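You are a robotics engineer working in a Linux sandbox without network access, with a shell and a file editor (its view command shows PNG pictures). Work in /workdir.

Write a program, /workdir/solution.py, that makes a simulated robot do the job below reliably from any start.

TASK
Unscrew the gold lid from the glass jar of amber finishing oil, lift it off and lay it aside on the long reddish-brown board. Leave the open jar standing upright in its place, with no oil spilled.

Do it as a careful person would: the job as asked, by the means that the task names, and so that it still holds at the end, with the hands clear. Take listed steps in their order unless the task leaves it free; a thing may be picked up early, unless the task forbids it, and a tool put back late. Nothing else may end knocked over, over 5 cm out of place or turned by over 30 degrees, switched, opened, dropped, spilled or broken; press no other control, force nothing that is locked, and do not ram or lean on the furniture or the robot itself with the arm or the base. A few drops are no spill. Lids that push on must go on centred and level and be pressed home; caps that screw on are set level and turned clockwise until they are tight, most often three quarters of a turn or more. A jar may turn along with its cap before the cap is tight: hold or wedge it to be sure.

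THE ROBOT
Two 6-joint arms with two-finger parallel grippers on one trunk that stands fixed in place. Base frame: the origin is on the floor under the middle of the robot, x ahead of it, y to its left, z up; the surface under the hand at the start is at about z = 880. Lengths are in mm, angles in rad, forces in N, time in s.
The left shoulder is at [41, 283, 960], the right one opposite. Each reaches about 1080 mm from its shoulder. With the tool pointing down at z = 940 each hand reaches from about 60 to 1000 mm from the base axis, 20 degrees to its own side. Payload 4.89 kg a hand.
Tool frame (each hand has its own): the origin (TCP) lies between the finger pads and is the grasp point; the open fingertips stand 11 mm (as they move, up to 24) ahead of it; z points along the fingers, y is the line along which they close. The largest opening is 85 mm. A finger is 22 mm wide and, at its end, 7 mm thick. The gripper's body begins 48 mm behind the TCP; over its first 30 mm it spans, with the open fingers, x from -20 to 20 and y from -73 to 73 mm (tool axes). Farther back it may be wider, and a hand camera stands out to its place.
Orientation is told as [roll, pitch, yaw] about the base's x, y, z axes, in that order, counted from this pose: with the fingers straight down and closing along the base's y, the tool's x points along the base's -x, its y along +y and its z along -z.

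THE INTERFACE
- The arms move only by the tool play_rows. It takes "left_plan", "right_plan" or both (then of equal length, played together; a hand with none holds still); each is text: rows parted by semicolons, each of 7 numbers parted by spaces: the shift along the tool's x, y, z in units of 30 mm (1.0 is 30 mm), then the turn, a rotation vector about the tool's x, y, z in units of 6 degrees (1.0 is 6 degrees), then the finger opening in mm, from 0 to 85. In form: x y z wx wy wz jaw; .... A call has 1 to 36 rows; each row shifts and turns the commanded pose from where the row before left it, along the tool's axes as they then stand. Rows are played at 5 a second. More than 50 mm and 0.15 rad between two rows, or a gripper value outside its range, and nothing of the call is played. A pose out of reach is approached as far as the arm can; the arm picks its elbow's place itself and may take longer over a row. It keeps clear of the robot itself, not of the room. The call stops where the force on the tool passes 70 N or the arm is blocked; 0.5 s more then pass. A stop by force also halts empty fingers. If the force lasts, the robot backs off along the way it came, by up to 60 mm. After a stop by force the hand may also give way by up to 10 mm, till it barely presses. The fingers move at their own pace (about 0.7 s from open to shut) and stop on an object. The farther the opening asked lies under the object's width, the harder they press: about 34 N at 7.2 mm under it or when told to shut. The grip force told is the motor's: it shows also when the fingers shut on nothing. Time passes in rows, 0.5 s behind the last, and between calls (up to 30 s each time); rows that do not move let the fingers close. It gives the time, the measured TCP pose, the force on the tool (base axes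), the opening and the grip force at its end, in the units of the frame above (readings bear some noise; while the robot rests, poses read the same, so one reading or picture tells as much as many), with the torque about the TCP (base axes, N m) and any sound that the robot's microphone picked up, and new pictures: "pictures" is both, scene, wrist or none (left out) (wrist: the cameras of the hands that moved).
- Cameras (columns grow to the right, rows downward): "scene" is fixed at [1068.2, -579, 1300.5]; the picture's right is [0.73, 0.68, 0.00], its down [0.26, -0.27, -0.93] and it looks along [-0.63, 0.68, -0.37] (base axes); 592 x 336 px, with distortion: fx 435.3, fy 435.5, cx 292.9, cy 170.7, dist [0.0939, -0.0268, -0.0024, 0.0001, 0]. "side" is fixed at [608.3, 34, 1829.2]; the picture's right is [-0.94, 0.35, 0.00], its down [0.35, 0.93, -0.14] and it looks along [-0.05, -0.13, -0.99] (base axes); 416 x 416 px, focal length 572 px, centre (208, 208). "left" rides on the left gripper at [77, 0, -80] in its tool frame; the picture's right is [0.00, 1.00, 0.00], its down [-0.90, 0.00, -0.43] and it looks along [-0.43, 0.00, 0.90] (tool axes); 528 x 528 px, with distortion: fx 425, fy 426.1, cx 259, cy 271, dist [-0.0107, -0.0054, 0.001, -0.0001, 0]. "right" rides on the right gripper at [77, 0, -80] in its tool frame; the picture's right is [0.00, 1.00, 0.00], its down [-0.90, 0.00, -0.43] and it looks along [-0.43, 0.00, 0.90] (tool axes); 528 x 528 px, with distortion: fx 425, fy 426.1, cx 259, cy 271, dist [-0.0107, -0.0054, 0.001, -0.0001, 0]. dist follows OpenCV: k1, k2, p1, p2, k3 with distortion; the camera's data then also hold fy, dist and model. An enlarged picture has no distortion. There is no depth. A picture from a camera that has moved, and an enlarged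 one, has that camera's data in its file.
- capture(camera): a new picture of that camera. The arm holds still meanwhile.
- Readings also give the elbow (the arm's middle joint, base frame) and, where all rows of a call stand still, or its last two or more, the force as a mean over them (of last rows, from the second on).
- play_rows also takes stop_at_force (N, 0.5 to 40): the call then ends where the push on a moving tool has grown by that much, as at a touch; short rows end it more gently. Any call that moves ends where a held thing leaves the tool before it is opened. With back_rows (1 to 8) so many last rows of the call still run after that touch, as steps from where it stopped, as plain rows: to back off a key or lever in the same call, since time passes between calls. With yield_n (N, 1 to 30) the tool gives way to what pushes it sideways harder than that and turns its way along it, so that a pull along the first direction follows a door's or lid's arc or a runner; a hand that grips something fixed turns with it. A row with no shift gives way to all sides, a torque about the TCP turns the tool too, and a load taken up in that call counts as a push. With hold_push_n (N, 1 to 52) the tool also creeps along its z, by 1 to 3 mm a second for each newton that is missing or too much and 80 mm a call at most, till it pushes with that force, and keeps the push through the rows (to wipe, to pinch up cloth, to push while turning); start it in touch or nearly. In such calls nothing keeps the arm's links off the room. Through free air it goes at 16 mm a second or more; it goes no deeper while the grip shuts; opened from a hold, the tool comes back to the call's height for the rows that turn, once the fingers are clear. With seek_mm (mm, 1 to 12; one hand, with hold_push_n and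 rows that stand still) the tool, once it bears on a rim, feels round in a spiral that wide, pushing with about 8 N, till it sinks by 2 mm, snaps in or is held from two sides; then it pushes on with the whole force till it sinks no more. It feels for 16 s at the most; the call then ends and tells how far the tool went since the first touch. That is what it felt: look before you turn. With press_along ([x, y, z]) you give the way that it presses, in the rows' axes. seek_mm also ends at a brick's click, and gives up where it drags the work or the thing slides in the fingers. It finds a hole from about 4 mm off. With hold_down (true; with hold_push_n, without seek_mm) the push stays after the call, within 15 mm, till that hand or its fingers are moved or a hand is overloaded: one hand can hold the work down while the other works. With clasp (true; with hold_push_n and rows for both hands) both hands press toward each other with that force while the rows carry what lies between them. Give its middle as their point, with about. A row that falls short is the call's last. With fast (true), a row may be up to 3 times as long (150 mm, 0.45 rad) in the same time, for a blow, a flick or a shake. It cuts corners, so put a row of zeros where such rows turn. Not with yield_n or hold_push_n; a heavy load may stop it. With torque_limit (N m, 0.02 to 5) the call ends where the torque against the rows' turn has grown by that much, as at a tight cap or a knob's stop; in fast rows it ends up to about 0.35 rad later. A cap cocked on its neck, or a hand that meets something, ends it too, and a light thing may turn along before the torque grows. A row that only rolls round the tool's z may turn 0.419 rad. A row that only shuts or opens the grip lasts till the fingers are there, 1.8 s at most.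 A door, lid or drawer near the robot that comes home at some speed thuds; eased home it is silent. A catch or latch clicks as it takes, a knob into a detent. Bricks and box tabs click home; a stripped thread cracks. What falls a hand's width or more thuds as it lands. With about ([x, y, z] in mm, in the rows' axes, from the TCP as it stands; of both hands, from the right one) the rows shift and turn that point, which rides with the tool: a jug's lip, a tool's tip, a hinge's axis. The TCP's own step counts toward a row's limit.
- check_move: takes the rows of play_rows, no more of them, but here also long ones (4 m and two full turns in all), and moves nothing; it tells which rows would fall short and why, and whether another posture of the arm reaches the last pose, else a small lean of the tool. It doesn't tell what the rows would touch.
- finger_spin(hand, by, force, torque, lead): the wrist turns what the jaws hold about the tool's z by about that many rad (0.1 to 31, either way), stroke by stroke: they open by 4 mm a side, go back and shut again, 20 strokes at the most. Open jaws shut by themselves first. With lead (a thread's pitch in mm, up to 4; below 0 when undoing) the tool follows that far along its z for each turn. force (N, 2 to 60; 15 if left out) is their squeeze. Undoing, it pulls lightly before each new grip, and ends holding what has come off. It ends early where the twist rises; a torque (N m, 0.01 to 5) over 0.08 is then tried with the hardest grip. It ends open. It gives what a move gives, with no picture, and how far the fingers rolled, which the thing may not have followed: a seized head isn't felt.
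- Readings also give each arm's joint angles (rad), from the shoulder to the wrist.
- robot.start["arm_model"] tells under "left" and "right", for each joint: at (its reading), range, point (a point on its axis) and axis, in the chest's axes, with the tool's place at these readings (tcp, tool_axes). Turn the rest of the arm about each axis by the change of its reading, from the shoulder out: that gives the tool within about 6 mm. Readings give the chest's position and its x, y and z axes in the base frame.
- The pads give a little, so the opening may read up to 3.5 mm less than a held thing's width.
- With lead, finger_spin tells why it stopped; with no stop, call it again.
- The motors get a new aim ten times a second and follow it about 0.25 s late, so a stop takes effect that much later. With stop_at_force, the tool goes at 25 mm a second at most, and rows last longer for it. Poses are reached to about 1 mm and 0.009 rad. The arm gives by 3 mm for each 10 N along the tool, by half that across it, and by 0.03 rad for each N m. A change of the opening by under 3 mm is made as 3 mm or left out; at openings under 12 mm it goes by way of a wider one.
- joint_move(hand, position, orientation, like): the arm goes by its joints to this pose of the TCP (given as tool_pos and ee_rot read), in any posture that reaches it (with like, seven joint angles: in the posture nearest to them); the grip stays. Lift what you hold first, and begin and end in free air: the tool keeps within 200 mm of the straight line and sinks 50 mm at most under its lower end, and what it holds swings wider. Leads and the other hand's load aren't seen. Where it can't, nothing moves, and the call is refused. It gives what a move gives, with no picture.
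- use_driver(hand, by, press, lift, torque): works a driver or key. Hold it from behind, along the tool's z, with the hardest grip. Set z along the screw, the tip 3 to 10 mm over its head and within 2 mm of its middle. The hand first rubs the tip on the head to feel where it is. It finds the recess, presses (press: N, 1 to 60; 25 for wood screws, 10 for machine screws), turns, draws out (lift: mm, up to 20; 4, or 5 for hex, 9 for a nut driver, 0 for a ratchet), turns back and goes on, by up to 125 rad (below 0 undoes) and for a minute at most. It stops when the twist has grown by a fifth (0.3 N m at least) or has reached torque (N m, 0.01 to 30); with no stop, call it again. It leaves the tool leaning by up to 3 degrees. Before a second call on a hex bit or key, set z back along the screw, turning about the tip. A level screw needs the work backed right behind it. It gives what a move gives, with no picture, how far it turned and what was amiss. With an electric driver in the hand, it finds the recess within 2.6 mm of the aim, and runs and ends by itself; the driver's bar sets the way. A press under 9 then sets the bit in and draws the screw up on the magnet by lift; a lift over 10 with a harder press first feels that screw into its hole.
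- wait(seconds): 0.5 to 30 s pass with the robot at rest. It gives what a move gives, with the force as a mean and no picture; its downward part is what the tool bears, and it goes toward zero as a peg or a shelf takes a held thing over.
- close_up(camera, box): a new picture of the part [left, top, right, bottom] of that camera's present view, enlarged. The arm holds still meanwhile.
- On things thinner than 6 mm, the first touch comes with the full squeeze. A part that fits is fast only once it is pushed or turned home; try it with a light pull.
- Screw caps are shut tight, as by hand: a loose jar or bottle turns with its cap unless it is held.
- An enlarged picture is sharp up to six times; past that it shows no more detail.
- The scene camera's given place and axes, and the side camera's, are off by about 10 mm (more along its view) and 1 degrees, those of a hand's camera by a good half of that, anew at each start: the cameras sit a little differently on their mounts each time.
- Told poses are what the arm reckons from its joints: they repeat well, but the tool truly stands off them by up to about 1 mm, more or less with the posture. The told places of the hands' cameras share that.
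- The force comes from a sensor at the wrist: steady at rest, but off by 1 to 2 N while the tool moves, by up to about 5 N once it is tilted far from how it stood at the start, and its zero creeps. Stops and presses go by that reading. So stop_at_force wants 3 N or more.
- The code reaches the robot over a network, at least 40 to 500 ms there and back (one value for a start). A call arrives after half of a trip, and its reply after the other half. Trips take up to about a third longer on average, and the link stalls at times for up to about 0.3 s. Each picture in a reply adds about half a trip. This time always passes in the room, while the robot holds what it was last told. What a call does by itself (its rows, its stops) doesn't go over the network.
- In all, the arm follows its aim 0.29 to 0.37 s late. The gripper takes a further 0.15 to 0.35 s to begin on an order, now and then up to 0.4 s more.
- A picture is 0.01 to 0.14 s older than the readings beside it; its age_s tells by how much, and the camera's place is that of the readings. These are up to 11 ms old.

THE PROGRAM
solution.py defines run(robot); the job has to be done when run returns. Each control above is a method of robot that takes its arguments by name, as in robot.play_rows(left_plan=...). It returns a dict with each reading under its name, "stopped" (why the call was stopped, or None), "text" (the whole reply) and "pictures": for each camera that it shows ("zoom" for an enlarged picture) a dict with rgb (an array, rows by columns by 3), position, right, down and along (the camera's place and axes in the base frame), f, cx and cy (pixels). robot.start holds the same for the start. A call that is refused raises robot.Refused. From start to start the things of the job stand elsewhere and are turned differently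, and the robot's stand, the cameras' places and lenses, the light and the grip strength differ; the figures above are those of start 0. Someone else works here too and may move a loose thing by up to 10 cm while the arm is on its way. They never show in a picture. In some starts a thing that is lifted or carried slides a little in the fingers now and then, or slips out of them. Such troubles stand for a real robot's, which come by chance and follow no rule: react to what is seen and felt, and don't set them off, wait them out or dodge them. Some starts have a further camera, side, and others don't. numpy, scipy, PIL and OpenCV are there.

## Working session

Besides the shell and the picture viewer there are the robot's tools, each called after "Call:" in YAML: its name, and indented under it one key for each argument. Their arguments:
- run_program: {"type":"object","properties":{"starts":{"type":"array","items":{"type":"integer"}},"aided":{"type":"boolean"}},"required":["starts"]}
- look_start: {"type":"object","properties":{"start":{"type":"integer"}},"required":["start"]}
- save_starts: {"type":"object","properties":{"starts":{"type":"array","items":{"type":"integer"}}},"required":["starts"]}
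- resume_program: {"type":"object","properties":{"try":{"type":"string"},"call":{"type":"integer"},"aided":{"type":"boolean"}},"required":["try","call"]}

Start 0 reads:
time_s: 0.0
left_tool_pos: [514.9, 221.9, 1193.7]
left_ee_rot: [0.0, 0.0, 0.0]
left_wrist_force: [0.0, 0.0, 0.0]
left_moment: [0.0, 0.0, 0.0]
left_width: 85.0
left_grasp_force: 0.1
left_joint angles: [0.138, -0.026, 0.0, 1.466, 1.44, 1.571, 0.138]
left_elbow: [48.2, 415.0, 1385.0]
right_tool_pos: [544.1, -244.3, 1149.5]
right_ee_rot: [0.0, 0.0, 0.0]
right_wrist_force: [0.0, 0.0, 0.0]
right_moment: [0.0, 0.0, 0.0]
right_width: 85.0
right_grasp_force: 0.0
right_joint angles: [0.086, 0.012, 0.0, 1.541, 1.555, 1.571, 0.086]
right_elbow: [64.8, -413.1, 1385.0]
chest position: [-0.0, -0.1, 959.9]
chest axes: [[1.0, -0.0002, 0.0], [0.0002, 1.0, 0.0], [0.0, 0.0, 1.0]]
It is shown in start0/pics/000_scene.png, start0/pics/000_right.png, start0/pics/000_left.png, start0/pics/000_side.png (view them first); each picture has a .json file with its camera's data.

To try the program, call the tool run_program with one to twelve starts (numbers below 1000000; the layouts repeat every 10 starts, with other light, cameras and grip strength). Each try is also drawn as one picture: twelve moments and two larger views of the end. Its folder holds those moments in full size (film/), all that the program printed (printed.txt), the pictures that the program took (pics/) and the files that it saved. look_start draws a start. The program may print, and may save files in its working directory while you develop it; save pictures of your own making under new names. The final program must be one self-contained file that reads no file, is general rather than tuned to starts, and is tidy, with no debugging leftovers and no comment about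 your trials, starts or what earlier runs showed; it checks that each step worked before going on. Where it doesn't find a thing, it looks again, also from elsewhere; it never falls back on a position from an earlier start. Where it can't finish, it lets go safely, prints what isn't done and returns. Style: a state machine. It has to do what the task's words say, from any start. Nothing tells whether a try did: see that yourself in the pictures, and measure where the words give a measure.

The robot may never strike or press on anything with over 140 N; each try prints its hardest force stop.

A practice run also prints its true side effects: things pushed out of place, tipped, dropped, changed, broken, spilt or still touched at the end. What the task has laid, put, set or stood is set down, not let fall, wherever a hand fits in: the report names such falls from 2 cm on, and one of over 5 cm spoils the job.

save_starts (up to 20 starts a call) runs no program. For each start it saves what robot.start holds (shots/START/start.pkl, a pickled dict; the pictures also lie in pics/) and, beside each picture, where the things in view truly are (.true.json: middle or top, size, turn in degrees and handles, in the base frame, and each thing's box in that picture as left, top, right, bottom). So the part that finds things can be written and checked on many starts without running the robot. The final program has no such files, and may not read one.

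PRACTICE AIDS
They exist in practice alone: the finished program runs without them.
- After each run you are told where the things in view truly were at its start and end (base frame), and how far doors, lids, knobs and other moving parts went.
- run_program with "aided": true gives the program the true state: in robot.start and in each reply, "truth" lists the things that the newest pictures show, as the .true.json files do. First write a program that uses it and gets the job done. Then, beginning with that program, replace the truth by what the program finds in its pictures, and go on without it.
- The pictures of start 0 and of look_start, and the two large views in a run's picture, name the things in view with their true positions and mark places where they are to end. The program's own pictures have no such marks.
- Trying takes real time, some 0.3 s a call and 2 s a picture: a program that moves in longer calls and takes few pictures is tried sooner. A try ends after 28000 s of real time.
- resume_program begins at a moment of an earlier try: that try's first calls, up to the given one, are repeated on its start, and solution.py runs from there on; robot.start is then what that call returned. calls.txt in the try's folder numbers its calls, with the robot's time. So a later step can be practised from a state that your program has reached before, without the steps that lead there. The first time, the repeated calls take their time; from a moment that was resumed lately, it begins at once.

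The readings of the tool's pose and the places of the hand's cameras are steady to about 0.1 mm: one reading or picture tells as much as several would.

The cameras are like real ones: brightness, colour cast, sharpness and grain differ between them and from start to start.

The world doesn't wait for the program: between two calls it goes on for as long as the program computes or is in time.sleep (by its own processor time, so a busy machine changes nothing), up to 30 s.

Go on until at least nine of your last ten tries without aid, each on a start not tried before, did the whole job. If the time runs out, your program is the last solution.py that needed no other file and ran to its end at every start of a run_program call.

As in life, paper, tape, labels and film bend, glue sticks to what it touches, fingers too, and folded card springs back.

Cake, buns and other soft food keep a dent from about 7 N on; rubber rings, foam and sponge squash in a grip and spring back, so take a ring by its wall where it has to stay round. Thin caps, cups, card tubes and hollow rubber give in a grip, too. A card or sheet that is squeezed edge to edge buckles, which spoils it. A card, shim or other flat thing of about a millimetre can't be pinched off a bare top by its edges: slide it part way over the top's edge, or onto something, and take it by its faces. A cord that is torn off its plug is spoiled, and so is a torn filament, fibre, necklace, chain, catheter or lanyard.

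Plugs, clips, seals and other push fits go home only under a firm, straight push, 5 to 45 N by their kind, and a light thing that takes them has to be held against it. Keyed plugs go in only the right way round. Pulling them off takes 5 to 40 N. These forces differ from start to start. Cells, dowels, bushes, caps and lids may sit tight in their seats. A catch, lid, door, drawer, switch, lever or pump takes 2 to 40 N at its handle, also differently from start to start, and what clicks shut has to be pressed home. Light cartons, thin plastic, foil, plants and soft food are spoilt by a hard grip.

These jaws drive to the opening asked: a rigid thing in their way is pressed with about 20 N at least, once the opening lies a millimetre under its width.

```bash
cd /workdir; ls -laR . | head -50; cat start0/pics/*.json
```

```text
.:
total 16
drwxr-xr-x  4 agent agent 4096 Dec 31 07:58 .
drwxr-xr-x 22 root  root  4096 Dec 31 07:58 ..
drwxr-xr-x  2 agent agent 4096 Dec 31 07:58 pics
drwxr-xr-x  3 agent agent 4096 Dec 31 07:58 start0

./pics:
total 8
drwxr-xr-x 2 agent agent 4096 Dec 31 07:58 .
drwxr-xr-x 4 agent agent 4096 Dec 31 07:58 ..

./start0:
total 12
drwxr-xr-x 3 agent agent 4096 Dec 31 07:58 .
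drwxr-xr-x 4 agent agent 4096 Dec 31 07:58 ..
drwxr-xr-x 2 agent agent 4096 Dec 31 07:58 pics

./start0/pics:
total 1288
drwxr-xr-x 2 agent agent   4096 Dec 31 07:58 .
drwxr-xr-x 3 agent agent   4096 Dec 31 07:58 ..
-rw-r--r-- 1 agent agent    270 Jan  1  1970 000_left.json
-rw-r--r-- 1 agent agent 345160 Jan  1  1970 000_left.png
-rw-r--r-- 1 agent agent    273 Jan  1  1970 000_right.json
-rw-r--r-- 1 agent agent 371297 Jan  1  1970 000_right.png
-rw-r--r-- 1 agent agent    276 Jan  1  1970 000_scene.json
-rw-r--r-- 1 agent agent 303510 Jan  1  1970 000_scene.png
-rw-r--r-- 1 agent agent    194 Jan  1  1970 000_side.json
-rw-r--r-- 1 agent agent 262815 Jan  1  1970 000_side.png
{"position": [437.9, 222.5, 1273.6], "right": [-0.0015, 1.0, 0.0001], "down": [0.903, 0.0013, 0.4295], "along": [0.4295, 0.0007, -0.903], "f": 425.0, "cx": 259.0, "cy": 271.0, "fy": 426.1, "dist": [-0.0107, -0.0054, 0.001, -0.0001, 0], "model": "radial", "age_s": 0.034}{"position": [467.8, -244.6, 1228.3], "right": [-0.001, 1.0, -0.0003], "down": [0.9026, 0.0011, 0.4305], "along": [0.4305, 0.0002, -0.9026], "f": 425.0, "cx": 259.0, "cy": 271.0, "fy": 426.1, "dist": [-0.0107, -0.0054, 0.001, -0.0001, 0], "model": "radial", "age_s": 0.044}{"position": [1068.2, -579.0, 1300.5], "right": [0.7296, 0.6838, 0.0], "down": [0.2552, -0.2723, -0.9278], "along": [-0.6344, 0.6769, -0.3732], "f": 435.3, "cx": 292.9, "cy": 170.7, "fy": 435.5, "dist": [0.0939, -0.0268, -0.0024, 0.0001, 0], "model": "radial", "age_s": 0.124}{"position": [608.3, 34.0, 1829.2], "right": [-0.9368, 0.3498, 0.0], "down": [0.3463, 0.9276, -0.1401], "along": [-0.049, -0.1312, -0.9901], "f": 571.5, "cx": 208.0, "cy": 208.0, "age_s": 0.089}
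```

View /workdir/start0/pics/000_scene.png

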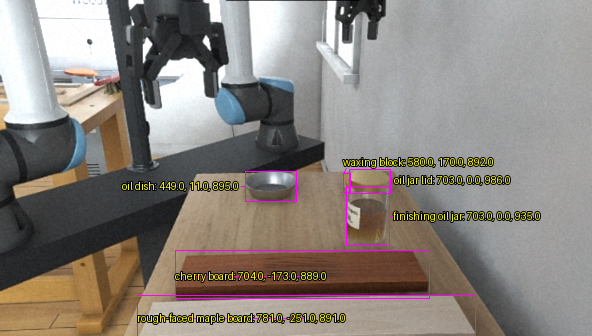

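View /workdir/start0/pics/000_right.png

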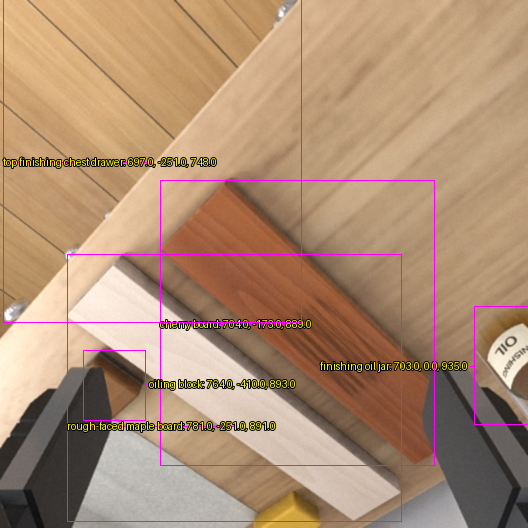

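View /workdir/start0/pics/000_left.png

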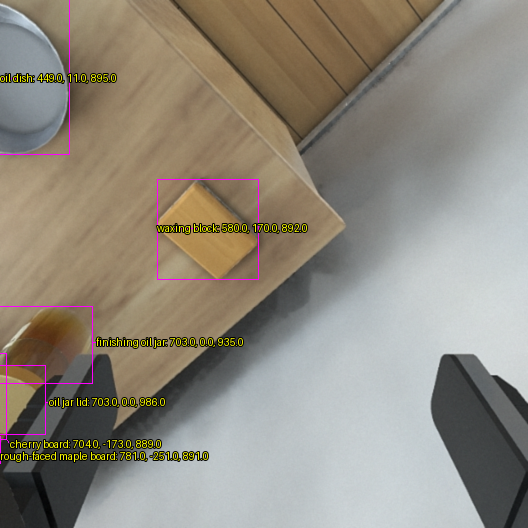

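View /workdir/start0/pics/000_side.png

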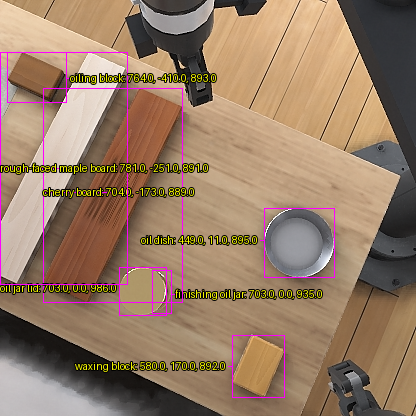

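Call:
save_starts:
  starts: [0,1,2,3,4,5,6,7,8,9,10,11,12,13,14,15,16,17,18,19]

```text
shots/0: start.pkl, pics/000_scene.true.json, pics/000_right.true.json, pics/000_left.true.json, pics/000_side.true.json
shots/1: start.pkl, pics/000_scene.true.json, pics/000_right.true.json, pics/000_left.true.json, pics/000_side.true.json
shots/2: start.pkl, pics/000_scene.true.json, pics/000_right.true.json, pics/000_left.true.json, pics/000_side.true.json
shots/3: start.pkl, pics/000_scene.true.json, pics/000_right.true.json, pics/000_left.true.json, pics/000_side.true.json
shots/4: start.pkl, pics/000_scene.true.json, pics/000_right.true.json, pics/000_left.true.json, pics/000_side.true.json
shots/5: start.pkl, pics/000_scene.true.json, pics/000_right.true.json, pics/000_left.true.json, pics/000_side.true.json
shots/6: start.pkl, pics/000_scene.true.json, pics/000_right.true.json, pics/000_left.true.json, pics/000_side.true.json
shots/7: start.pkl, pics/000_scene.true.json, pics/000_right.true.json, pics/000_left.true.json, pics/000_side.true.json
shots/8: start.pkl, pics/000_scene.true.json, pics/000_right.true.json, pics/000_left.true.json, pics/000_side.true.json
shots/9: start.pkl, pics/000_scene.true.json, pics/000_right.true.json, pics/000_left.true.json, pics/000_side.true.json
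shots/10: start.pkl, pics/000_scene.true.json, pics/000_right.true.json, pics/000_left.true.json, pics/000_side.true.json
shots/11: start.pkl, pics/000_scene.true.json, pics/000_right.true.json, pics/000_left.true.json, pics/000_side.true.json
shots/12: start.pkl, pics/000_scene.true.json, pics/000_right.true.json, pics/000_left.true.json, pics/000_side.true.json
shots/13: start.pkl, pics/000_scene.true.json, pics/000_right.true.json, pics/000_left.true.json, pics/000_side.true.json
shots/14: start.pkl, pics/000_scene.true.json, pics/000_right.true.json, pics/000_left.true.json, pics/000_side.true.json
shots/15: start.pkl, pics/000_scene.true.json, pics/000_right.true.json, pics/000_left.true.json, pics/000_side.true.json
shots/16: start.pkl, pics/000_scene.true.json, pics/000_right.true.json, pics/000_left.true.json, pics/000_side.true.json
shots/17: start.pkl, pics/000_scene.true.json, pics/000_right.true.json, pics/000_left.true.json, pics/000_side.true.json
shots/18: start.pkl, pics/000_scene.true.json, pics/000_right.true.json, pics/000_left.true.json, pics/000_side.true.json
shots/19: start.pkl, pics/000_scene.true.json, pics/000_right.true.json, pics/000_left.true.json, pics/000_side.true.json
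```

```bash
cd /workdir; ls shots/0/pics; cat shots/0/pics/000_scene.true.json; echo; cat shots/0/pics/000_right.true.json; echo; python3 -c "
import pickle
d=pickle.load(open('shots/0/start.pkl','rb'))
for k,v in d.items():
    if k=='pictures':
        for c,p in v.items(): print(c,{a:(b if a!='rgb' else b.shape) for a,b in p.items()})
    else: print(k,repr(v))
"; nproc; free -g; python3 -V; pip list 2>/dev/null
```

```text
000_left.json
000_left.png
000_left.true.json
000_right.json
000_right.png
000_right.true.json
000_scene.json
000_scene.png
000_scene.true.json
000_side.json
000_side.png
000_side.true.json
{"time_s": 0.0, "things": [{"name": "finishing oil jar", "centre": [703.0, 0.0, 935.0], "size": [68.0, 68.0, 110.0], "yaw": 61.0, "tilt": 0, "foot_top_z": [880.0, 990.0], "box": [346, 186, 389, 245]}, {"name": "cherry board", "centre": [704.0, -173.0, 889.0], "size": [360.0, 80.0, 19.0], "yaw": 45.0, "tilt": 0, "foot_top_z": [880.0, 899.0], "box": [175, 250, 429, 298]}, {"name": "waxing block", "centre": [580.0, 170.0, 892.0], "size": [80.0, 56.0, 24.0], "yaw": 45.0, "tilt": 0, "foot_top_z": [880.0, 904.0], "box": [343, 173, 350, 192]}, {"name": "oil jar lid", "centre": [703.0, 0.0, 986.0], "size": [68.0, 68.0, 14.0], "yaw": 61.0, "tilt": 0, "foot_top_z": [979.0, 993.0], "box": [349, 169, 390, 193]}, {"name": "rough-faced maple board", "centre": [781.0, -251.0, 891.0], "size": [400.0, 70.0, 23.0], "yaw": 45.0, "tilt": 0, "foot_top_z": [880.0, 903.0], "box": [137, 295, 475, 342]}, {"name": "oiling block", "centre": [764.0, -410.0, 893.0], "size": [80.0, 56.0, 24.0], "yaw": 135.0, "tilt": 1, "foot_top_z": [880.0, 906.0]}, {"name": "oil dish", "centre": [449.0, 11.0, 895.0], "size": [112.0, 109.0, 29.0], "yaw": 45.0, "tilt": 0, "foot_top_z": [880.0, 909.0], "box":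 [245, 171, 296, 201]}, {"name": "top finishing chest drawer", "centre": [697.0, -251.0, 748.0], "handles": [[398.0, -210.0, 769.0], [737.0, -550.0, 769.0]], "moves": "slides", "axis": [-0.71, -0.71, 0.0], "now": 0.0, "shut_open": [0.0, 373.0]}]}
{"time_s": 0.0, "things": [{"name": "finishing oil jar", "centre": [703.0, 0.0, 935.0], "size": [68.0, 68.0, 110.0], "yaw": 61.0, "tilt": 0, "foot_top_z": [880.0, 990.0], "box": [474, 306, 533, 424]}, {"name": "cherry board", "centre": [704.0, -173.0, 889.0], "size": [360.0, 80.0, 19.0], "yaw": 45.0, "tilt": 0, "foot_top_z": [880.0, 899.0], "box": [160, 180, 434, 465]}, {"name": "waxing block", "centre": [580.0, 170.0, 892.0], "size": [80.0, 56.0, 24.0], "yaw": 45.0, "tilt": 0, "foot_top_z": [880.0, 904.0]}, {"name": "oil jar lid", "centre": [703.0, 0.0, 986.0], "size": [68.0, 68.0, 14.0], "yaw": 61.0, "tilt": 0, "foot_top_z": [979.0, 993.0]}, {"name": "rough-faced maple board", "centre": [781.0, -251.0, 891.0], "size": [400.0, 70.0, 23.0], "yaw": 45.0, "tilt": 0, "foot_top_z": [880.0, 903.0], "box": [67, 254, 401, 521]}, {"name": "oiling block", "centre": [764.0, -410.0, 893.0], "size": [80.0, 56.0, 24.0], "yaw": 135.0, "tilt": 1, "foot_top_z": [880.0, 906.0], "box": [83, 350, 145, 420]}, {"name": "oil dish", "centre": [449.0, 11.0, 895.0], "size": [112.0, 109.0, 29.0], "yaw": 45.0, "tilt": 0, "foot_top_z": [880.0, 909.0]}, {"name": "top finishing chest drawer", "centre": [697.0, -251.0, 748.0], "handles": [[398.0, -210.0, 769.0], [737.0, -550.0, 769.0]], "moves": "slides", "axis": [-0.71, -0.71, 0.0], "now": 0.0, "shut_open": [0.0, 373.0], "box": [3, -3, 301, 322]}]}
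stopped None
text 'time_s: 0.0\nleft_tool_pos: [514.9, 221.9, 1193.7]\nleft_ee_rot: [0.0, 0.0, 0.0]\nleft_wrist_force: [0.0, 0.0, 0.0]\nleft_moment: [0.0, 0.0, 0.0]\nleft_width: 85.0\nleft_grasp_force: 0.1\nleft_joint angles: [0.138, -0.026, 0.0, 1.466, 1.44, 1.571, 0.138]\nleft_elbow: [48.2, 415.0, 1385.0]\nright_tool_pos: [544.1, -244.3, 1149.5]\nright_ee_rot: [0.0, 0.0, 0.0]\nright_wrist_force: [0.0, 0.0, 0.0]\nright_moment: [0.0, 0.0, 0.0]\nright_width: 85.0\nright_grasp_force: 0.0\nright_joint angles: [0.086, 0.012, 0.0, 1.541, 1.555, 1.571, 0.086]\nright_elbow: [64.8, -413.1, 1385.0]\nchest position: [-0.0, -0.1, 959.9]\nchest axes: [[1.0, -0.0002, 0.0], [0.0002, 1.0, 0.0], [0.0, 0.0, 1.0]]'
time_s 0.0
left_tool_pos [514.9, 221.9, 1193.7]
left_ee_rot [0.0, 0.0, 0.0]
left_wrist_force [0.0, 0.0, 0.0]
left_moment [0.0, 0.0, 0.0]
left_width 85.0
left_grasp_force 0.1
left_joint angles [0.138, -0.026, 0.0, 1.466, 1.44, 1.571, 0.138]
left_elbow [48.2, 415.0, 1385.0]
right_tool_pos [544.1, -244.3, 1149.5]
right_ee_rot [0.0, 0.0, 0.0]
right_wrist_force [0.0, 0.0, 0.0]
right_moment [0.0, 0.0, 0.0]
right_width 85.0
right_grasp_force 0.0
right_joint angles [0.086, 0.012, 0.0, 1.541, 1.555, 1.571, 0.086]
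right_elbow [64.8, -413.1, 1385.0]
chest position [-0.0, -0.1, 959.9]
chest axes [[1.0, -0.0002, 0.0], [0.0002, 1.0, 0.0], [0.0, 0.0, 1.0]]
scene {'position': array([1068.2, -579. , 1300.5]), 'right': array([0.7296, 0.6838, 0.    ]), 'down': array([ 0.2552, -0.2723, -0.9278]), 'along': array([-0.6344,  0.6769, -0.3732]), 'f': 435.3, 'cx': 292.9, 'cy': 170.7, 'fy': 435.5, 'dist': array([ 0.0939, -0.0268, -0.0024,  0.0001,  0.    ]), 'model': 'radial', 'age_s': 0.124, 'rgb': (336, 592, 3)}
right {'position': array([ 467.8, -244.6, 1228.3]), 'right': array([-1.e-03,  1.e+00, -3.e-04]), 'down': array([0.9026, 0.0011, 0.4305]), 'along': array([ 4.305e-01,  2.000e-04, -9.026e-01]), 'f': 425.0, 'cx': 259.0, 'cy': 271.0, 'fy': 426.1, 'dist': array([-0.0107, -0.0054,  0.001 , -0.0001,  0.    ]), 'model': 'radial', 'age_s': 0.044, 'rgb': (528, 528, 3)}
left {'position': array([ 437.9,  222.5, 1273.6]), 'right': array([-1.5e-03,  1.0e+00,  1.0e-04]), 'down': array([0.903 , 0.0013, 0.4295]), 'along': array([ 4.295e-01,  7.000e-04, -9.030e-01]), 'f': 425.0, 'cx': 259.0, 'cy': 271.0, 'fy': 426.1, 'dist': array([-0.0107, -0.0054,  0.001 , -0.0001,  0.    ]), 'model': 'radial', 'age_s': 0.034, 'rgb': (528, 528, 3)}
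side {'position': array([ 608.3,   34. , 1829.2]), 'right': array([-0.9368,  0.3498,  0.    ]), 'down': array([ 0.3463,  0.9276, -0.1401]), 'along': array([-0.049 , -0.1312, -0.9901]), 'f': 571.5, 'cx': 208.0, 'cy': 208.0, 'age_s': 0.089, 'rgb': (416, 416, 3)}
arm_model {'left': {'at': [0.13736, -0.02566, 0.0, 1.46625, 1.4399, 1.5708, 0.13753], 'range': [[-2.96706, 2.96706], [-1.65806, 1.95477], [0.0, 0.0], [0.03491, 2.86234], [-1.15192, 4.76475], [-2.96706, 2.96706], [-3.05433, 3.05433]], 'point': [[60.0, 420.0, 0.0], [41.1, 283.3, 0.0], [41.1, 283.3, 0.0], [48.2, 414.6, 424.9], [433.2, 361.3, 475.8], [415.9, 235.5, 475.8], [514.8, 221.9, 375.7]], 'axis': [[0.0, 0.0, -1.0], [0.1369, 0.9906, 0.0], [0.0, 0.0, 0.0], [0.1369, 0.9906, 0.0], [-0.1369, -0.9906, 0.0], [0.9906, -0.1369, -0.0006], [0.0006, 0.0, 1.0]], 'slides': [False, False, False, False, False, False, False], 'tcp': [514.8, 221.9, 233.7], 'tool_axes': [[-1.0, -0.0002, 0.0006], [-0.0002, 1.0, 0.0], [-0.0006, 0.0, -1.0]]}, 'right': {'at': [0.08535, 0.01274, 0.0, 1.54182, 1.55509, 1.57097, 0.0857], 'range': [[-2.96706, 2.96706], [-1.65806, 1.95477], [0.0, 0.0], [0.03491, 2.86234], [-1.15192, 4.76475], [-2.96706, 2.96706], [-3.05433, 3.05433]], 'point': [[60.0, -420.0, 0.0], [48.2, -282.5, 0.0], [48.2, -282.5, 0.0], [64.8, -412.6, 425.0], [455.3, -379.2, 431.3], [444.5, -252.6, 431.3], [544.2, -244.1, 331.4]], 'axis': [[0.0, 0.0, 1.0], [-0.0852, 0.9964, 0.0], [0.0, 0.0, 0.0], [-0.0852, 0.9964, 0.0], [0.0852, -0.9964, 0.0], [-0.9964, -0.0852, -0.0006], [0.0006, -0.0001, -1.0]], 'slides': [False, False, False, False, False, False, False], 'tcp': [544.3, -244.2, 189.4], 'tool_axes': [[-1.0, 0.0004, -0.0006], [0.0004, 1.0, -0.0001], [0.0006, -0.0001, -1.0]]}}
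2
               total        used        free      shared  buff/cache   available
Mem:               3           0           3           0           0           3
Swap:              0           0           0
Python 3.13.15
```

```bash
cd /workdir; mkdir -p dev; cat > dev/common.py <<'E'
import pickle, json, glob, numpy as np, cv2
def load(s):
    d=pickle.load(open(f'/workdir/shots/{s}/start.pkl','rb'))
    T={}
    for f in glob.glob(f'/workdir/shots/{s}/pics/*.true.json'):
        for t in json.load(open(f))['things']: T[t['name']]=t
    return d,T
E
cd dev; python3 -c "
from common import *
for s in range(20):
    d,T=load(s)
    print('==',s,list(d['pictures']),d['left_tool_pos'],d['right_tool_pos'],d['chest position'],d['chest axes'][0], d['pictures']['scene']['position'],d['pictures']['side']['position'])
    for n,t in T.items(): 
      if s<10 or 'jar' in n or 'board' in n: print('   ',n,t['centre'],t.get('size'),t.get('yaw'),t.get('foot_top_z'),t.get('axis',''))
rows=[]
for s in range(10):
    d,T=load(s)
    ims=[cv2.resize(d['pictures'][c]['rgb'],None,fx=400/d['pictures'][c]['rgb'].shape[0],fy=400/d['pictures'][c]['rgb'].shape[0]) for c in ['scene','side','left','right']]
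    r=np.hstack(ims); r=np.pad(r,((0,0),(0,max(0,2000-r.shape[1])),(0,0)))[:,:2000]
    rows.append(r)
for i in range(0,10,4): cv2.imwrite(f'sheet{i}.png',np.vstack(rows[i:i+4])[...,::-1])
"
```

```text
== 0 ['scene', 'right', 'left', 'side'] [514.9, 221.9, 1193.7] [544.1, -244.3, 1149.5] [-0.0, -0.1, 959.9] [1.0, -0.0002, 0.0] [1068.2 -579.  1300.5] [ 608.3   34.  1829.2]
    finishing oil jar [703.0, 0.0, 935.0] [68.0, 68.0, 110.0] 61.0 [880.0, 990.0] 
    cherry board [704.0, -173.0, 889.0] [360.0, 80.0, 19.0] 45.0 [880.0, 899.0] 
    waxing block [580.0, 170.0, 892.0] [80.0, 56.0, 24.0] 45.0 [880.0, 904.0] 
    oil jar lid [703.0, 0.0, 986.0] [68.0, 68.0, 14.0] 61.0 [979.0, 993.0] 
    rough-faced maple board [781.0, -251.0, 891.0] [400.0, 70.0, 23.0] 45.0 [880.0, 903.0] 
    oiling block [764.0, -410.0, 893.0] [80.0, 56.0, 24.0] 135.0 [880.0, 906.0] 
    oil dish [449.0, 11.0, 895.0] [112.0, 109.0, 29.0] 45.0 [880.0, 909.0] 
    top finishing chest drawer [697.0, -251.0, 748.0] None None None [-0.71, -0.71, 0.0]
== 1 ['scene', 'right', 'left', 'side'] [462.4, 104.8, 1169.2] [582.5, -397.0, 1124.1] [-0.0, -0.0, 960.1] [1.0, 0.0, 0.0] [  43.  -579.8 1215.4] [ 840.8 -114.9 1787. ]
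    finishing oil jar [576.0, -78.0, 935.0] [68.0, 68.0, 110.0] -137.0 [880.0, 990.0] 
    cherry board [704.0, -103.0, 889.0] [360.0, 80.0, 19.0] 45.0 [880.0, 899.0] 
    oil jar lid [576.0, -78.0, 986.0] [68.0, 68.0, 14.0] -137.0 [979.0, 993.0] 
    oil dish [449.0, 81.0, 895.0] [112.0, 109.0, 29.0] 45.0 [880.0, 909.0] 
    oiling block [764.0, -339.0, 893.0] [80.0, 56.0, 24.0] 135.0 [880.0, 906.0] 
    waxing block [580.0, 240.0, 892.0] [80.0, 56.0, 24.0] 45.0 [880.0, 904.0] 
    rough-faced maple board [781.0, -180.0, 891.0] [400.0, 70.0, 23.0] 45.0 [880.0, 903.0] 
    top finishing chest drawer [697.0, -180.0, 748.0] None None None [-0.71, -0.71, 0.0]
== 2 ['scene', 'right', 'left', 'side'] [545.0, 131.5, 1133.5] [501.5, -250.5, 1225.7] [0.1, 0.1, 960.1] [1.0, -0.0002, 0.0] [ 157.3  585.4 1270.5] [ 599.5 -205.2 1767.7]
    finishing oil jar [525.0, -42.0, 935.0] [68.0, 68.0, 110.0] -167.0 [880.0, 990.0] 
    cherry board [653.0, -79.0, 889.0] [360.0, 80.0, 19.0] 43.0 [880.0, 899.0] 
    oil jar lid [525.0, -42.0, 986.0] [68.0, 68.0, 14.0] -167.0 [979.0, 993.0] 
    waxing block [580.0, 240.0, 892.0] [80.0, 56.0, 24.0] 45.0 [880.0, 904.0] 
    oil dish [449.0, 81.0, 895.0] [112.0, 109.0, 29.0] 45.0 [880.0, 909.0] 
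    oiling block [764.0, -339.0, 893.0] [80.0, 56.0, 24.0] 135.0 [880.0, 906.0] 
    rough-faced maple board [781.0, -180.0, 891.0] [400.0, 70.0, 23.0] 45.0 [880.0, 903.0] 
== 3 ['scene', 'right', 'left', 'side'] [550.3, 284.3, 1152.1] [450.4, -148.4, 1211.0] [-0.1, 0.1, 960.0] [1.0, -0.0002, 0.0] [1014.9 -715.  1211.3] [ 854.3 -156.9 1816.7]
    finishing oil jar [635.0, 49.0, 935.0] [68.0, 68.0, 110.0] 108.0 [880.0, 990.0] 
    cherry board [632.0, -235.0, 889.0] [360.0, 80.0, 19.0] -129.0 [880.0, 899.0] 
    waxing block [580.0, 170.0, 892.0] [80.0, 56.0, 24.0] 45.0 [880.0, 904.0] 
    oil jar lid [635.0, 49.0, 986.0] [68.0, 68.0, 14.0] 108.0 [979.0, 993.0] 
    oil dish [449.0, 11.0, 895.0] [112.0, 109.0, 29.0] 45.0 [880.0, 909.0] 
== 4 ['scene', 'right', 'left', 'side'] [530.8, 181.1, 1159.8] [487.1, -277.1, 1178.1] [0.0, 0.1, 960.0] [1.0, -0.0002, 0.0] [ 236.3 -714.7 1193.4] [ 689.8 -117.3 1815.5]
    finishing oil jar [526.0, -86.0, 935.0] [68.0, 68.0, 110.0] -46.0 [880.0, 990.0] 
    cherry board [739.0, -138.0, 889.0] [360.0, 80.0, 19.0] 45.0 [880.0, 899.0] 
    oil jar lid [526.0, -86.0, 986.0] [68.0, 68.0, 14.0] -46.0 [979.0, 993.0] 
    waxing block [615.0, 205.0, 892.0] [80.0, 56.0, 24.0] 45.0 [880.0, 904.0] 
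    oil dish [484.0, 46.0, 895.0] [112.0, 109.0, 29.0] 45.0 [880.0, 909.0] 
    oiling block [799.0, -375.0, 893.0] [80.0, 56.0, 24.0] 135.0 [880.0, 906.0] 
    rough-faced maple board [817.0, -216.0, 891.0] [400.0, 70.0, 23.0] 45.0 [880.0, 903.0] 
== 5 ['scene', 'right', 'left', 'side'] [468.5, 453.4, 1137.9] [388.4, -4.4, 1180.4] [0.3, 0.0, 960.1] [1.0, -0.0002, 0.0] [1221.3 -347.2 1247.6] [ 484.8  321.5 1867.4]
    finishing oil jar [710.0, 225.0, 935.0] [68.0, 68.0, 110.0] 80.0 [880.0, 990.0] 
    cherry board [739.0, -67.0, 889.0] [360.0, 80.0, 19.0] 45.0 [880.0, 899.0] 
    oil dish [484.0, 117.0, 895.0] [112.0, 109.0, 29.0] 45.0 [880.0, 909.0] 
    waxing block [615.0, 276.0, 892.0] [80.0, 56.0, 24.0] 45.0 [880.0, 904.0] 
    oil jar lid [710.0, 225.0, 986.0] [68.0, 68.0, 14.0] 80.0 [979.0, 993.0] 
== 6 ['scene', 'right', 'left', 'side'] [451.1, 146.7, 1224.9] [469.3, -364.7, 1136.2] [-0.0, 0.1, 960.1] [1.0, -0.0002, 0.0] [ 159.5  682.5 1240.9] [ 651.5  -44.7 1860.7]
    finishing oil jar [450.0, -79.0, 935.0] [68.0, 68.0, 110.0] -10.0 [880.0, 990.0] 
    cherry board [706.0, -16.0, 889.0] [360.0, 80.0, 19.0] -128.0 [880.0, 899.0] 
    oil jar lid [450.0, -79.0, 986.0] [68.0, 68.0, 14.0] -10.0 [979.0, 993.0] 
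    oil dish [449.0, 81.0, 895.0] [112.0, 109.0, 29.0] 45.0 [880.0, 909.0] 
    waxing block [580.0, 240.0, 892.0] [80.0, 56.0, 24.0] 45.0 [880.0, 904.0] 
    oiling block [764.0, -339.0, 893.0] [80.0, 56.0, 24.0] 135.0 [880.0, 906.0] 
    rough-faced maple board [781.0, -180.0, 891.0] [400.0, 70.0, 23.0] 45.0 [880.0, 903.0] 
== 7 ['scene', 'right', 'left', 'side'] [460.6, 111.3, 1217.0] [516.4, -218.7, 1166.6] [-0.1, 0.0, 959.9] [1.0, -0.0002, 0.0] [ 100.4  635.4 1311.5] [ 557.5 -234.5 1847.4]
    finishing oil jar [415.0, -38.0, 935.0] [68.0, 68.0, 110.0] -51.0 [880.0, 990.0] 
    cherry board [683.0, -78.0, 889.0] [360.0, 80.0, 19.0] -154.0 [880.0, 899.0] 
    oil jar lid [415.0, -38.0, 986.0] [68.0, 68.0, 14.0] -51.0 [979.0, 993.0] 
    oil dish [449.0, 81.0, 895.0] [112.0, 109.0, 29.0] 45.0 [880.0, 909.0] 
    waxing block [580.0, 240.0, 892.0] [80.0, 56.0, 24.0] 45.0 [880.0, 904.0] 
    rough-faced maple board [781.0, -180.0, 891.0] [400.0, 70.0, 23.0] 45.0 [880.0, 903.0] 
    oiling block [764.0, -339.0, 893.0] [80.0, 56.0, 24.0] 135.0 [880.0, 906.0] 
== 8 ['scene', 'right', 'left', 'side'] [452.3, 142.7, 1200.6] [507.0, -329.3, 1209.6] [0.1, -0.1, 960.0] [1.0, 0.0, 0.0] [ 140.3 -607.9 1368.3] [ 748.6 -197.2 1778.8]
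    finishing oil jar [591.0, -88.0, 935.0] [68.0, 68.0, 110.0] -6.0 [880.0, 990.0] 
    cherry board [709.0, -158.0, 889.0] [360.0, 80.0, 19.0] 40.0 [880.0, 899.0] 
    oil dish [484.0, 46.0, 895.0] [112.0, 109.0, 29.0] 45.0 [880.0, 909.0] 
    oil jar lid [591.0, -88.0, 986.0] [68.0, 68.0, 14.0] -6.0 [979.0, 993.0] 
    waxing block [615.0, 205.0, 892.0] [80.0, 56.0, 24.0] 45.0 [880.0, 904.0] 
    oiling block [799.0, -375.0, 893.0] [80.0, 56.0, 24.0] 135.0 [880.0, 906.0] 
== 9 ['scene', 'right', 'left', 'side'] [538.4, 266.3, 1212.9] [523.6, -200.1, 1210.0] [0.0, 0.2, 960.0] [1.0, -0.0002, 0.0] [1066.1 -556.9 1310.5] [ 626.8  -84.2 1831. ]
    finishing oil jar [610.0, 27.0, 935.0] [68.0, 68.0, 110.0] 101.0 [880.0, 990.0] 
    cherry board [687.0, -105.0, 889.0] [360.0, 80.0, 19.0] 60.0 [880.0, 899.0] 
    oil jar lid [610.0, 27.0, 986.0] [68.0, 68.0, 14.0] 101.0 [979.0, 993.0] 
    waxing block [580.0, 170.0, 892.0] [80.0, 56.0, 24.0] 45.0 [880.0, 904.0] 
    oil dish [449.0, 11.0, 895.0] [112.0, 109.0, 29.0] 45.0 [880.0, 909.0] 
    rough-faced maple board [781.0, -251.0, 891.0] [400.0, 70.0, 23.0] 45.0 [880.0, 903.0] 
    oiling block [764.0, -410.0, 893.0] [80.0, 56.0, 24.0] 135.0 [880.0, 906.0] 
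== 10 ['scene', 'right', 'left', 'side'] [530.2, 181.3, 1190.0] [442.4, -171.0, 1223.2] [-0.0, 0.1, 960.0] [1.0, -0.0002, 0.0] [  932.8 -1018.1  1482.9] [ 710.    63.  1799.9]
    finishing oil jar [703.0, 0.0, 935.0] [68.0, 68.0, 110.0] 61.0 [880.0, 990.0] 
    cherry board [704.0, -173.0, 889.0] [360.0, 80.0, 19.0] 45.0 [880.0, 899.0] 
    oil jar lid [703.0, 0.0, 986.0] [68.0, 68.0, 14.0] 61.0 [979.0, 993.0] 
== 11 ['scene', 'right', 'left', 'side'] [533.8, 171.2, 1132.6] [501.5, -328.4, 1154.1] [-0.0, 0.0, 960.1] [1.0, -0.0002, 0.0] [  81.1 -600.1 1191.6] [ 772.7 -167.7 1768.7]
    finishing oil jar [576.0, -79.0, 935.0] [68.0, 68.0, 110.0] -137.0 [880.0, 990.0] 
    cherry board [704.0, -103.0, 889.0] [360.0, 80.0, 19.0] 45.0 [880.0, 899.0] 
    oil jar lid [576.0, -79.0, 986.0] [68.0, 68.0, 14.0] -137.0 [979.0, 993.0] 
    rough-faced maple board [781.0, -180.0, 891.0] [400.0, 70.0, 23.0] 45.0 [880.0, 903.0] 
== 12 ['scene', 'right', 'left', 'side'] [571.4, 166.1, 1130.6] [499.8, -252.8, 1169.3] [0.1, 0.0, 960.0] [1.0, -0.0002, 0.0] [   7.1 -456.7 1266.6] [ 874.1   -8.9 2093. ]
    finishing oil jar [525.0, -42.0, 935.0] [68.0, 68.0, 110.0] -167.0 [880.0, 990.0] 
    cherry board [653.0, -79.0, 889.0] [360.0, 80.0, 19.0] 43.0 [880.0, 899.0] 
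    oil jar lid [525.0, -42.0, 986.0] [68.0, 68.0, 14.0] -167.0 [979.0, 993.0] 
    rough-faced maple board [781.0, -180.0, 891.0] [400.0, 70.0, 23.0] 45.0 [880.0, 903.0] 
== 13 ['scene', 'right', 'left', 'side'] [503.4, 245.4, 1139.3] [517.4, -216.0, 1192.5] [-0.2, 0.1, 959.9] [1.0, -0.0002, 0.0] [  33.  -696.2 1209.9] [ 740.3  -85.8 1836.3]
    finishing oil jar [635.0, 49.0, 935.0] [68.0, 68.0, 110.0] 108.0 [880.0, 990.0] 
    cherry board [632.0, -235.0, 889.0] [360.0, 80.0, 19.0] -129.0 [880.0, 899.0] 
    oil jar lid [635.0, 49.0, 986.0] [68.0, 68.0, 14.0] 108.0 [979.0, 993.0] 
    rough-faced maple board [781.0, -251.0, 891.0] [400.0, 70.0, 23.0] 45.0 [880.0, 903.0] 
== 14 ['scene', 'right', 'left', 'side'] [469.4, 65.2, 1148.1] [448.1, -336.9, 1208.0] [0.1, 0.0, 960.1] [1.0, -0.0002, 0.0] [  -7.  -529.5 1336.2] [ 751.2 -282.2 1784.5]
    finishing oil jar [526.0, -86.0, 935.0] [68.0, 68.0, 110.0] -46.0 [880.0, 990.0] 
    cherry board [739.0, -138.0, 889.0] [360.0, 80.0, 19.0] 45.0 [880.0, 899.0] 
    oil jar lid [526.0, -86.0, 986.0] [68.0, 68.0, 14.0] -46.0 [979.0, 993.0] 
== 15 ['scene', 'right', 'left', 'side'] [490.0, 355.8, 1158.6] [465.6, -90.6, 1147.3] [0.1, -0.1, 960.0] [1.0, -0.0002, 0.0] [ 994.  -575.8 1221.4] [ 717.9  143.1 1850.3]
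    finishing oil jar [710.0, 225.0, 935.0] [68.0, 68.0, 110.0] 80.0 [880.0, 990.0] 
    cherry board [739.0, -67.0, 889.0] [360.0, 80.0, 19.0] 45.0 [880.0, 899.0] 
    oil jar lid [710.0, 225.0, 986.0] [68.0, 68.0, 14.0] 80.0 [979.0, 993.0] 
    rough-faced maple board [817.0, -145.0, 891.0] [400.0, 70.0, 23.0] 45.0 [880.0, 903.0] 
== 16 ['scene', 'right', 'left', 'side'] [536.0, 164.2, 1161.6] [569.9, -394.4, 1153.7] [-0.1, -0.0, 960.1] [1.0, 0.0, 0.0] [1032.5 -691.  1287.1] [ 831.5 -247.6 1828.5]
    finishing oil jar [450.0, -78.0, 935.0] [68.0, 68.0, 110.0] -10.0 [880.0, 990.0] 
    cherry board [706.0, -16.0, 889.0] [360.0, 80.0, 19.0] -128.0 [880.0, 899.0] 
    oil jar lid [450.0, -78.0, 986.0] [68.0, 68.0, 14.0] -10.0 [979.0, 993.0] 
    rough-faced maple board [781.0, -180.0, 891.0] [400.0, 70.0, 23.0] 45.0 [880.0, 903.0] 
== 17 ['scene', 'right', 'left', 'side'] [527.1, 190.2, 1190.9] [510.1, -327.6, 1220.6] [-0.1, -0.1, 960.1] [1.0, 0.0, 0.0] [1221.7 -385.7 1253.1] [ 293.2  -40.9 1845.1]
    finishing oil jar [415.0, -37.0, 935.0] [68.0, 68.0, 110.0] -51.0 [880.0, 990.0] 
    cherry board [683.0, -78.0, 889.0] [360.0, 80.0, 19.0] -154.0 [880.0, 899.0] 
    oil jar lid [415.0, -37.0, 986.0] [68.0, 68.0, 14.0] -51.0 [979.0, 993.0] 
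== 18 ['scene', 'right', 'left', 'side'] [468.4, 72.2, 1131.6] [543.0, -267.3, 1167.2] [-0.1, -0.0, 959.9] [1.0, -0.0002, 0.0] [ 117.9 -563.  1330.6] [ 828.1  -68.4 1779.2]
    finishing oil jar [591.0, -88.0, 935.0] [68.0, 68.0, 110.0] -6.0 [880.0, 990.0] 
    cherry board [709.0, -158.0, 889.0] [360.0, 80.0, 19.0] 40.0 [880.0, 899.0] 
    oil jar lid [591.0, -88.0, 986.0] [68.0, 68.0, 14.0] -6.0 [979.0, 993.0] 
    rough-faced maple board [817.0, -216.0, 891.0] [400.0, 70.0, 23.0] 45.0 [880.0, 903.0] 
== 19 ['scene', 'right', 'left', 'side'] [504.3, 244.4, 1222.9] [452.2, -145.2, 1203.0] [0.1, -0.1, 960.1] [1.0, -0.0002, 0.0] [1384.9 -645.5 1512.1] [ 693.9  -12.6 1827.8]
    finishing oil jar [610.0, 27.0, 935.0] [68.0, 68.0, 110.0] 101.0 [880.0, 990.0] 
    cherry board [687.0, -105.0, 889.0] [360.0, 80.0, 19.0] 60.0 [880.0, 899.0] 
    oil jar lid [610.0, 27.0, 986.0] [68.0, 68.0, 14.0] 101.0 [979.0, 993.0] 
```

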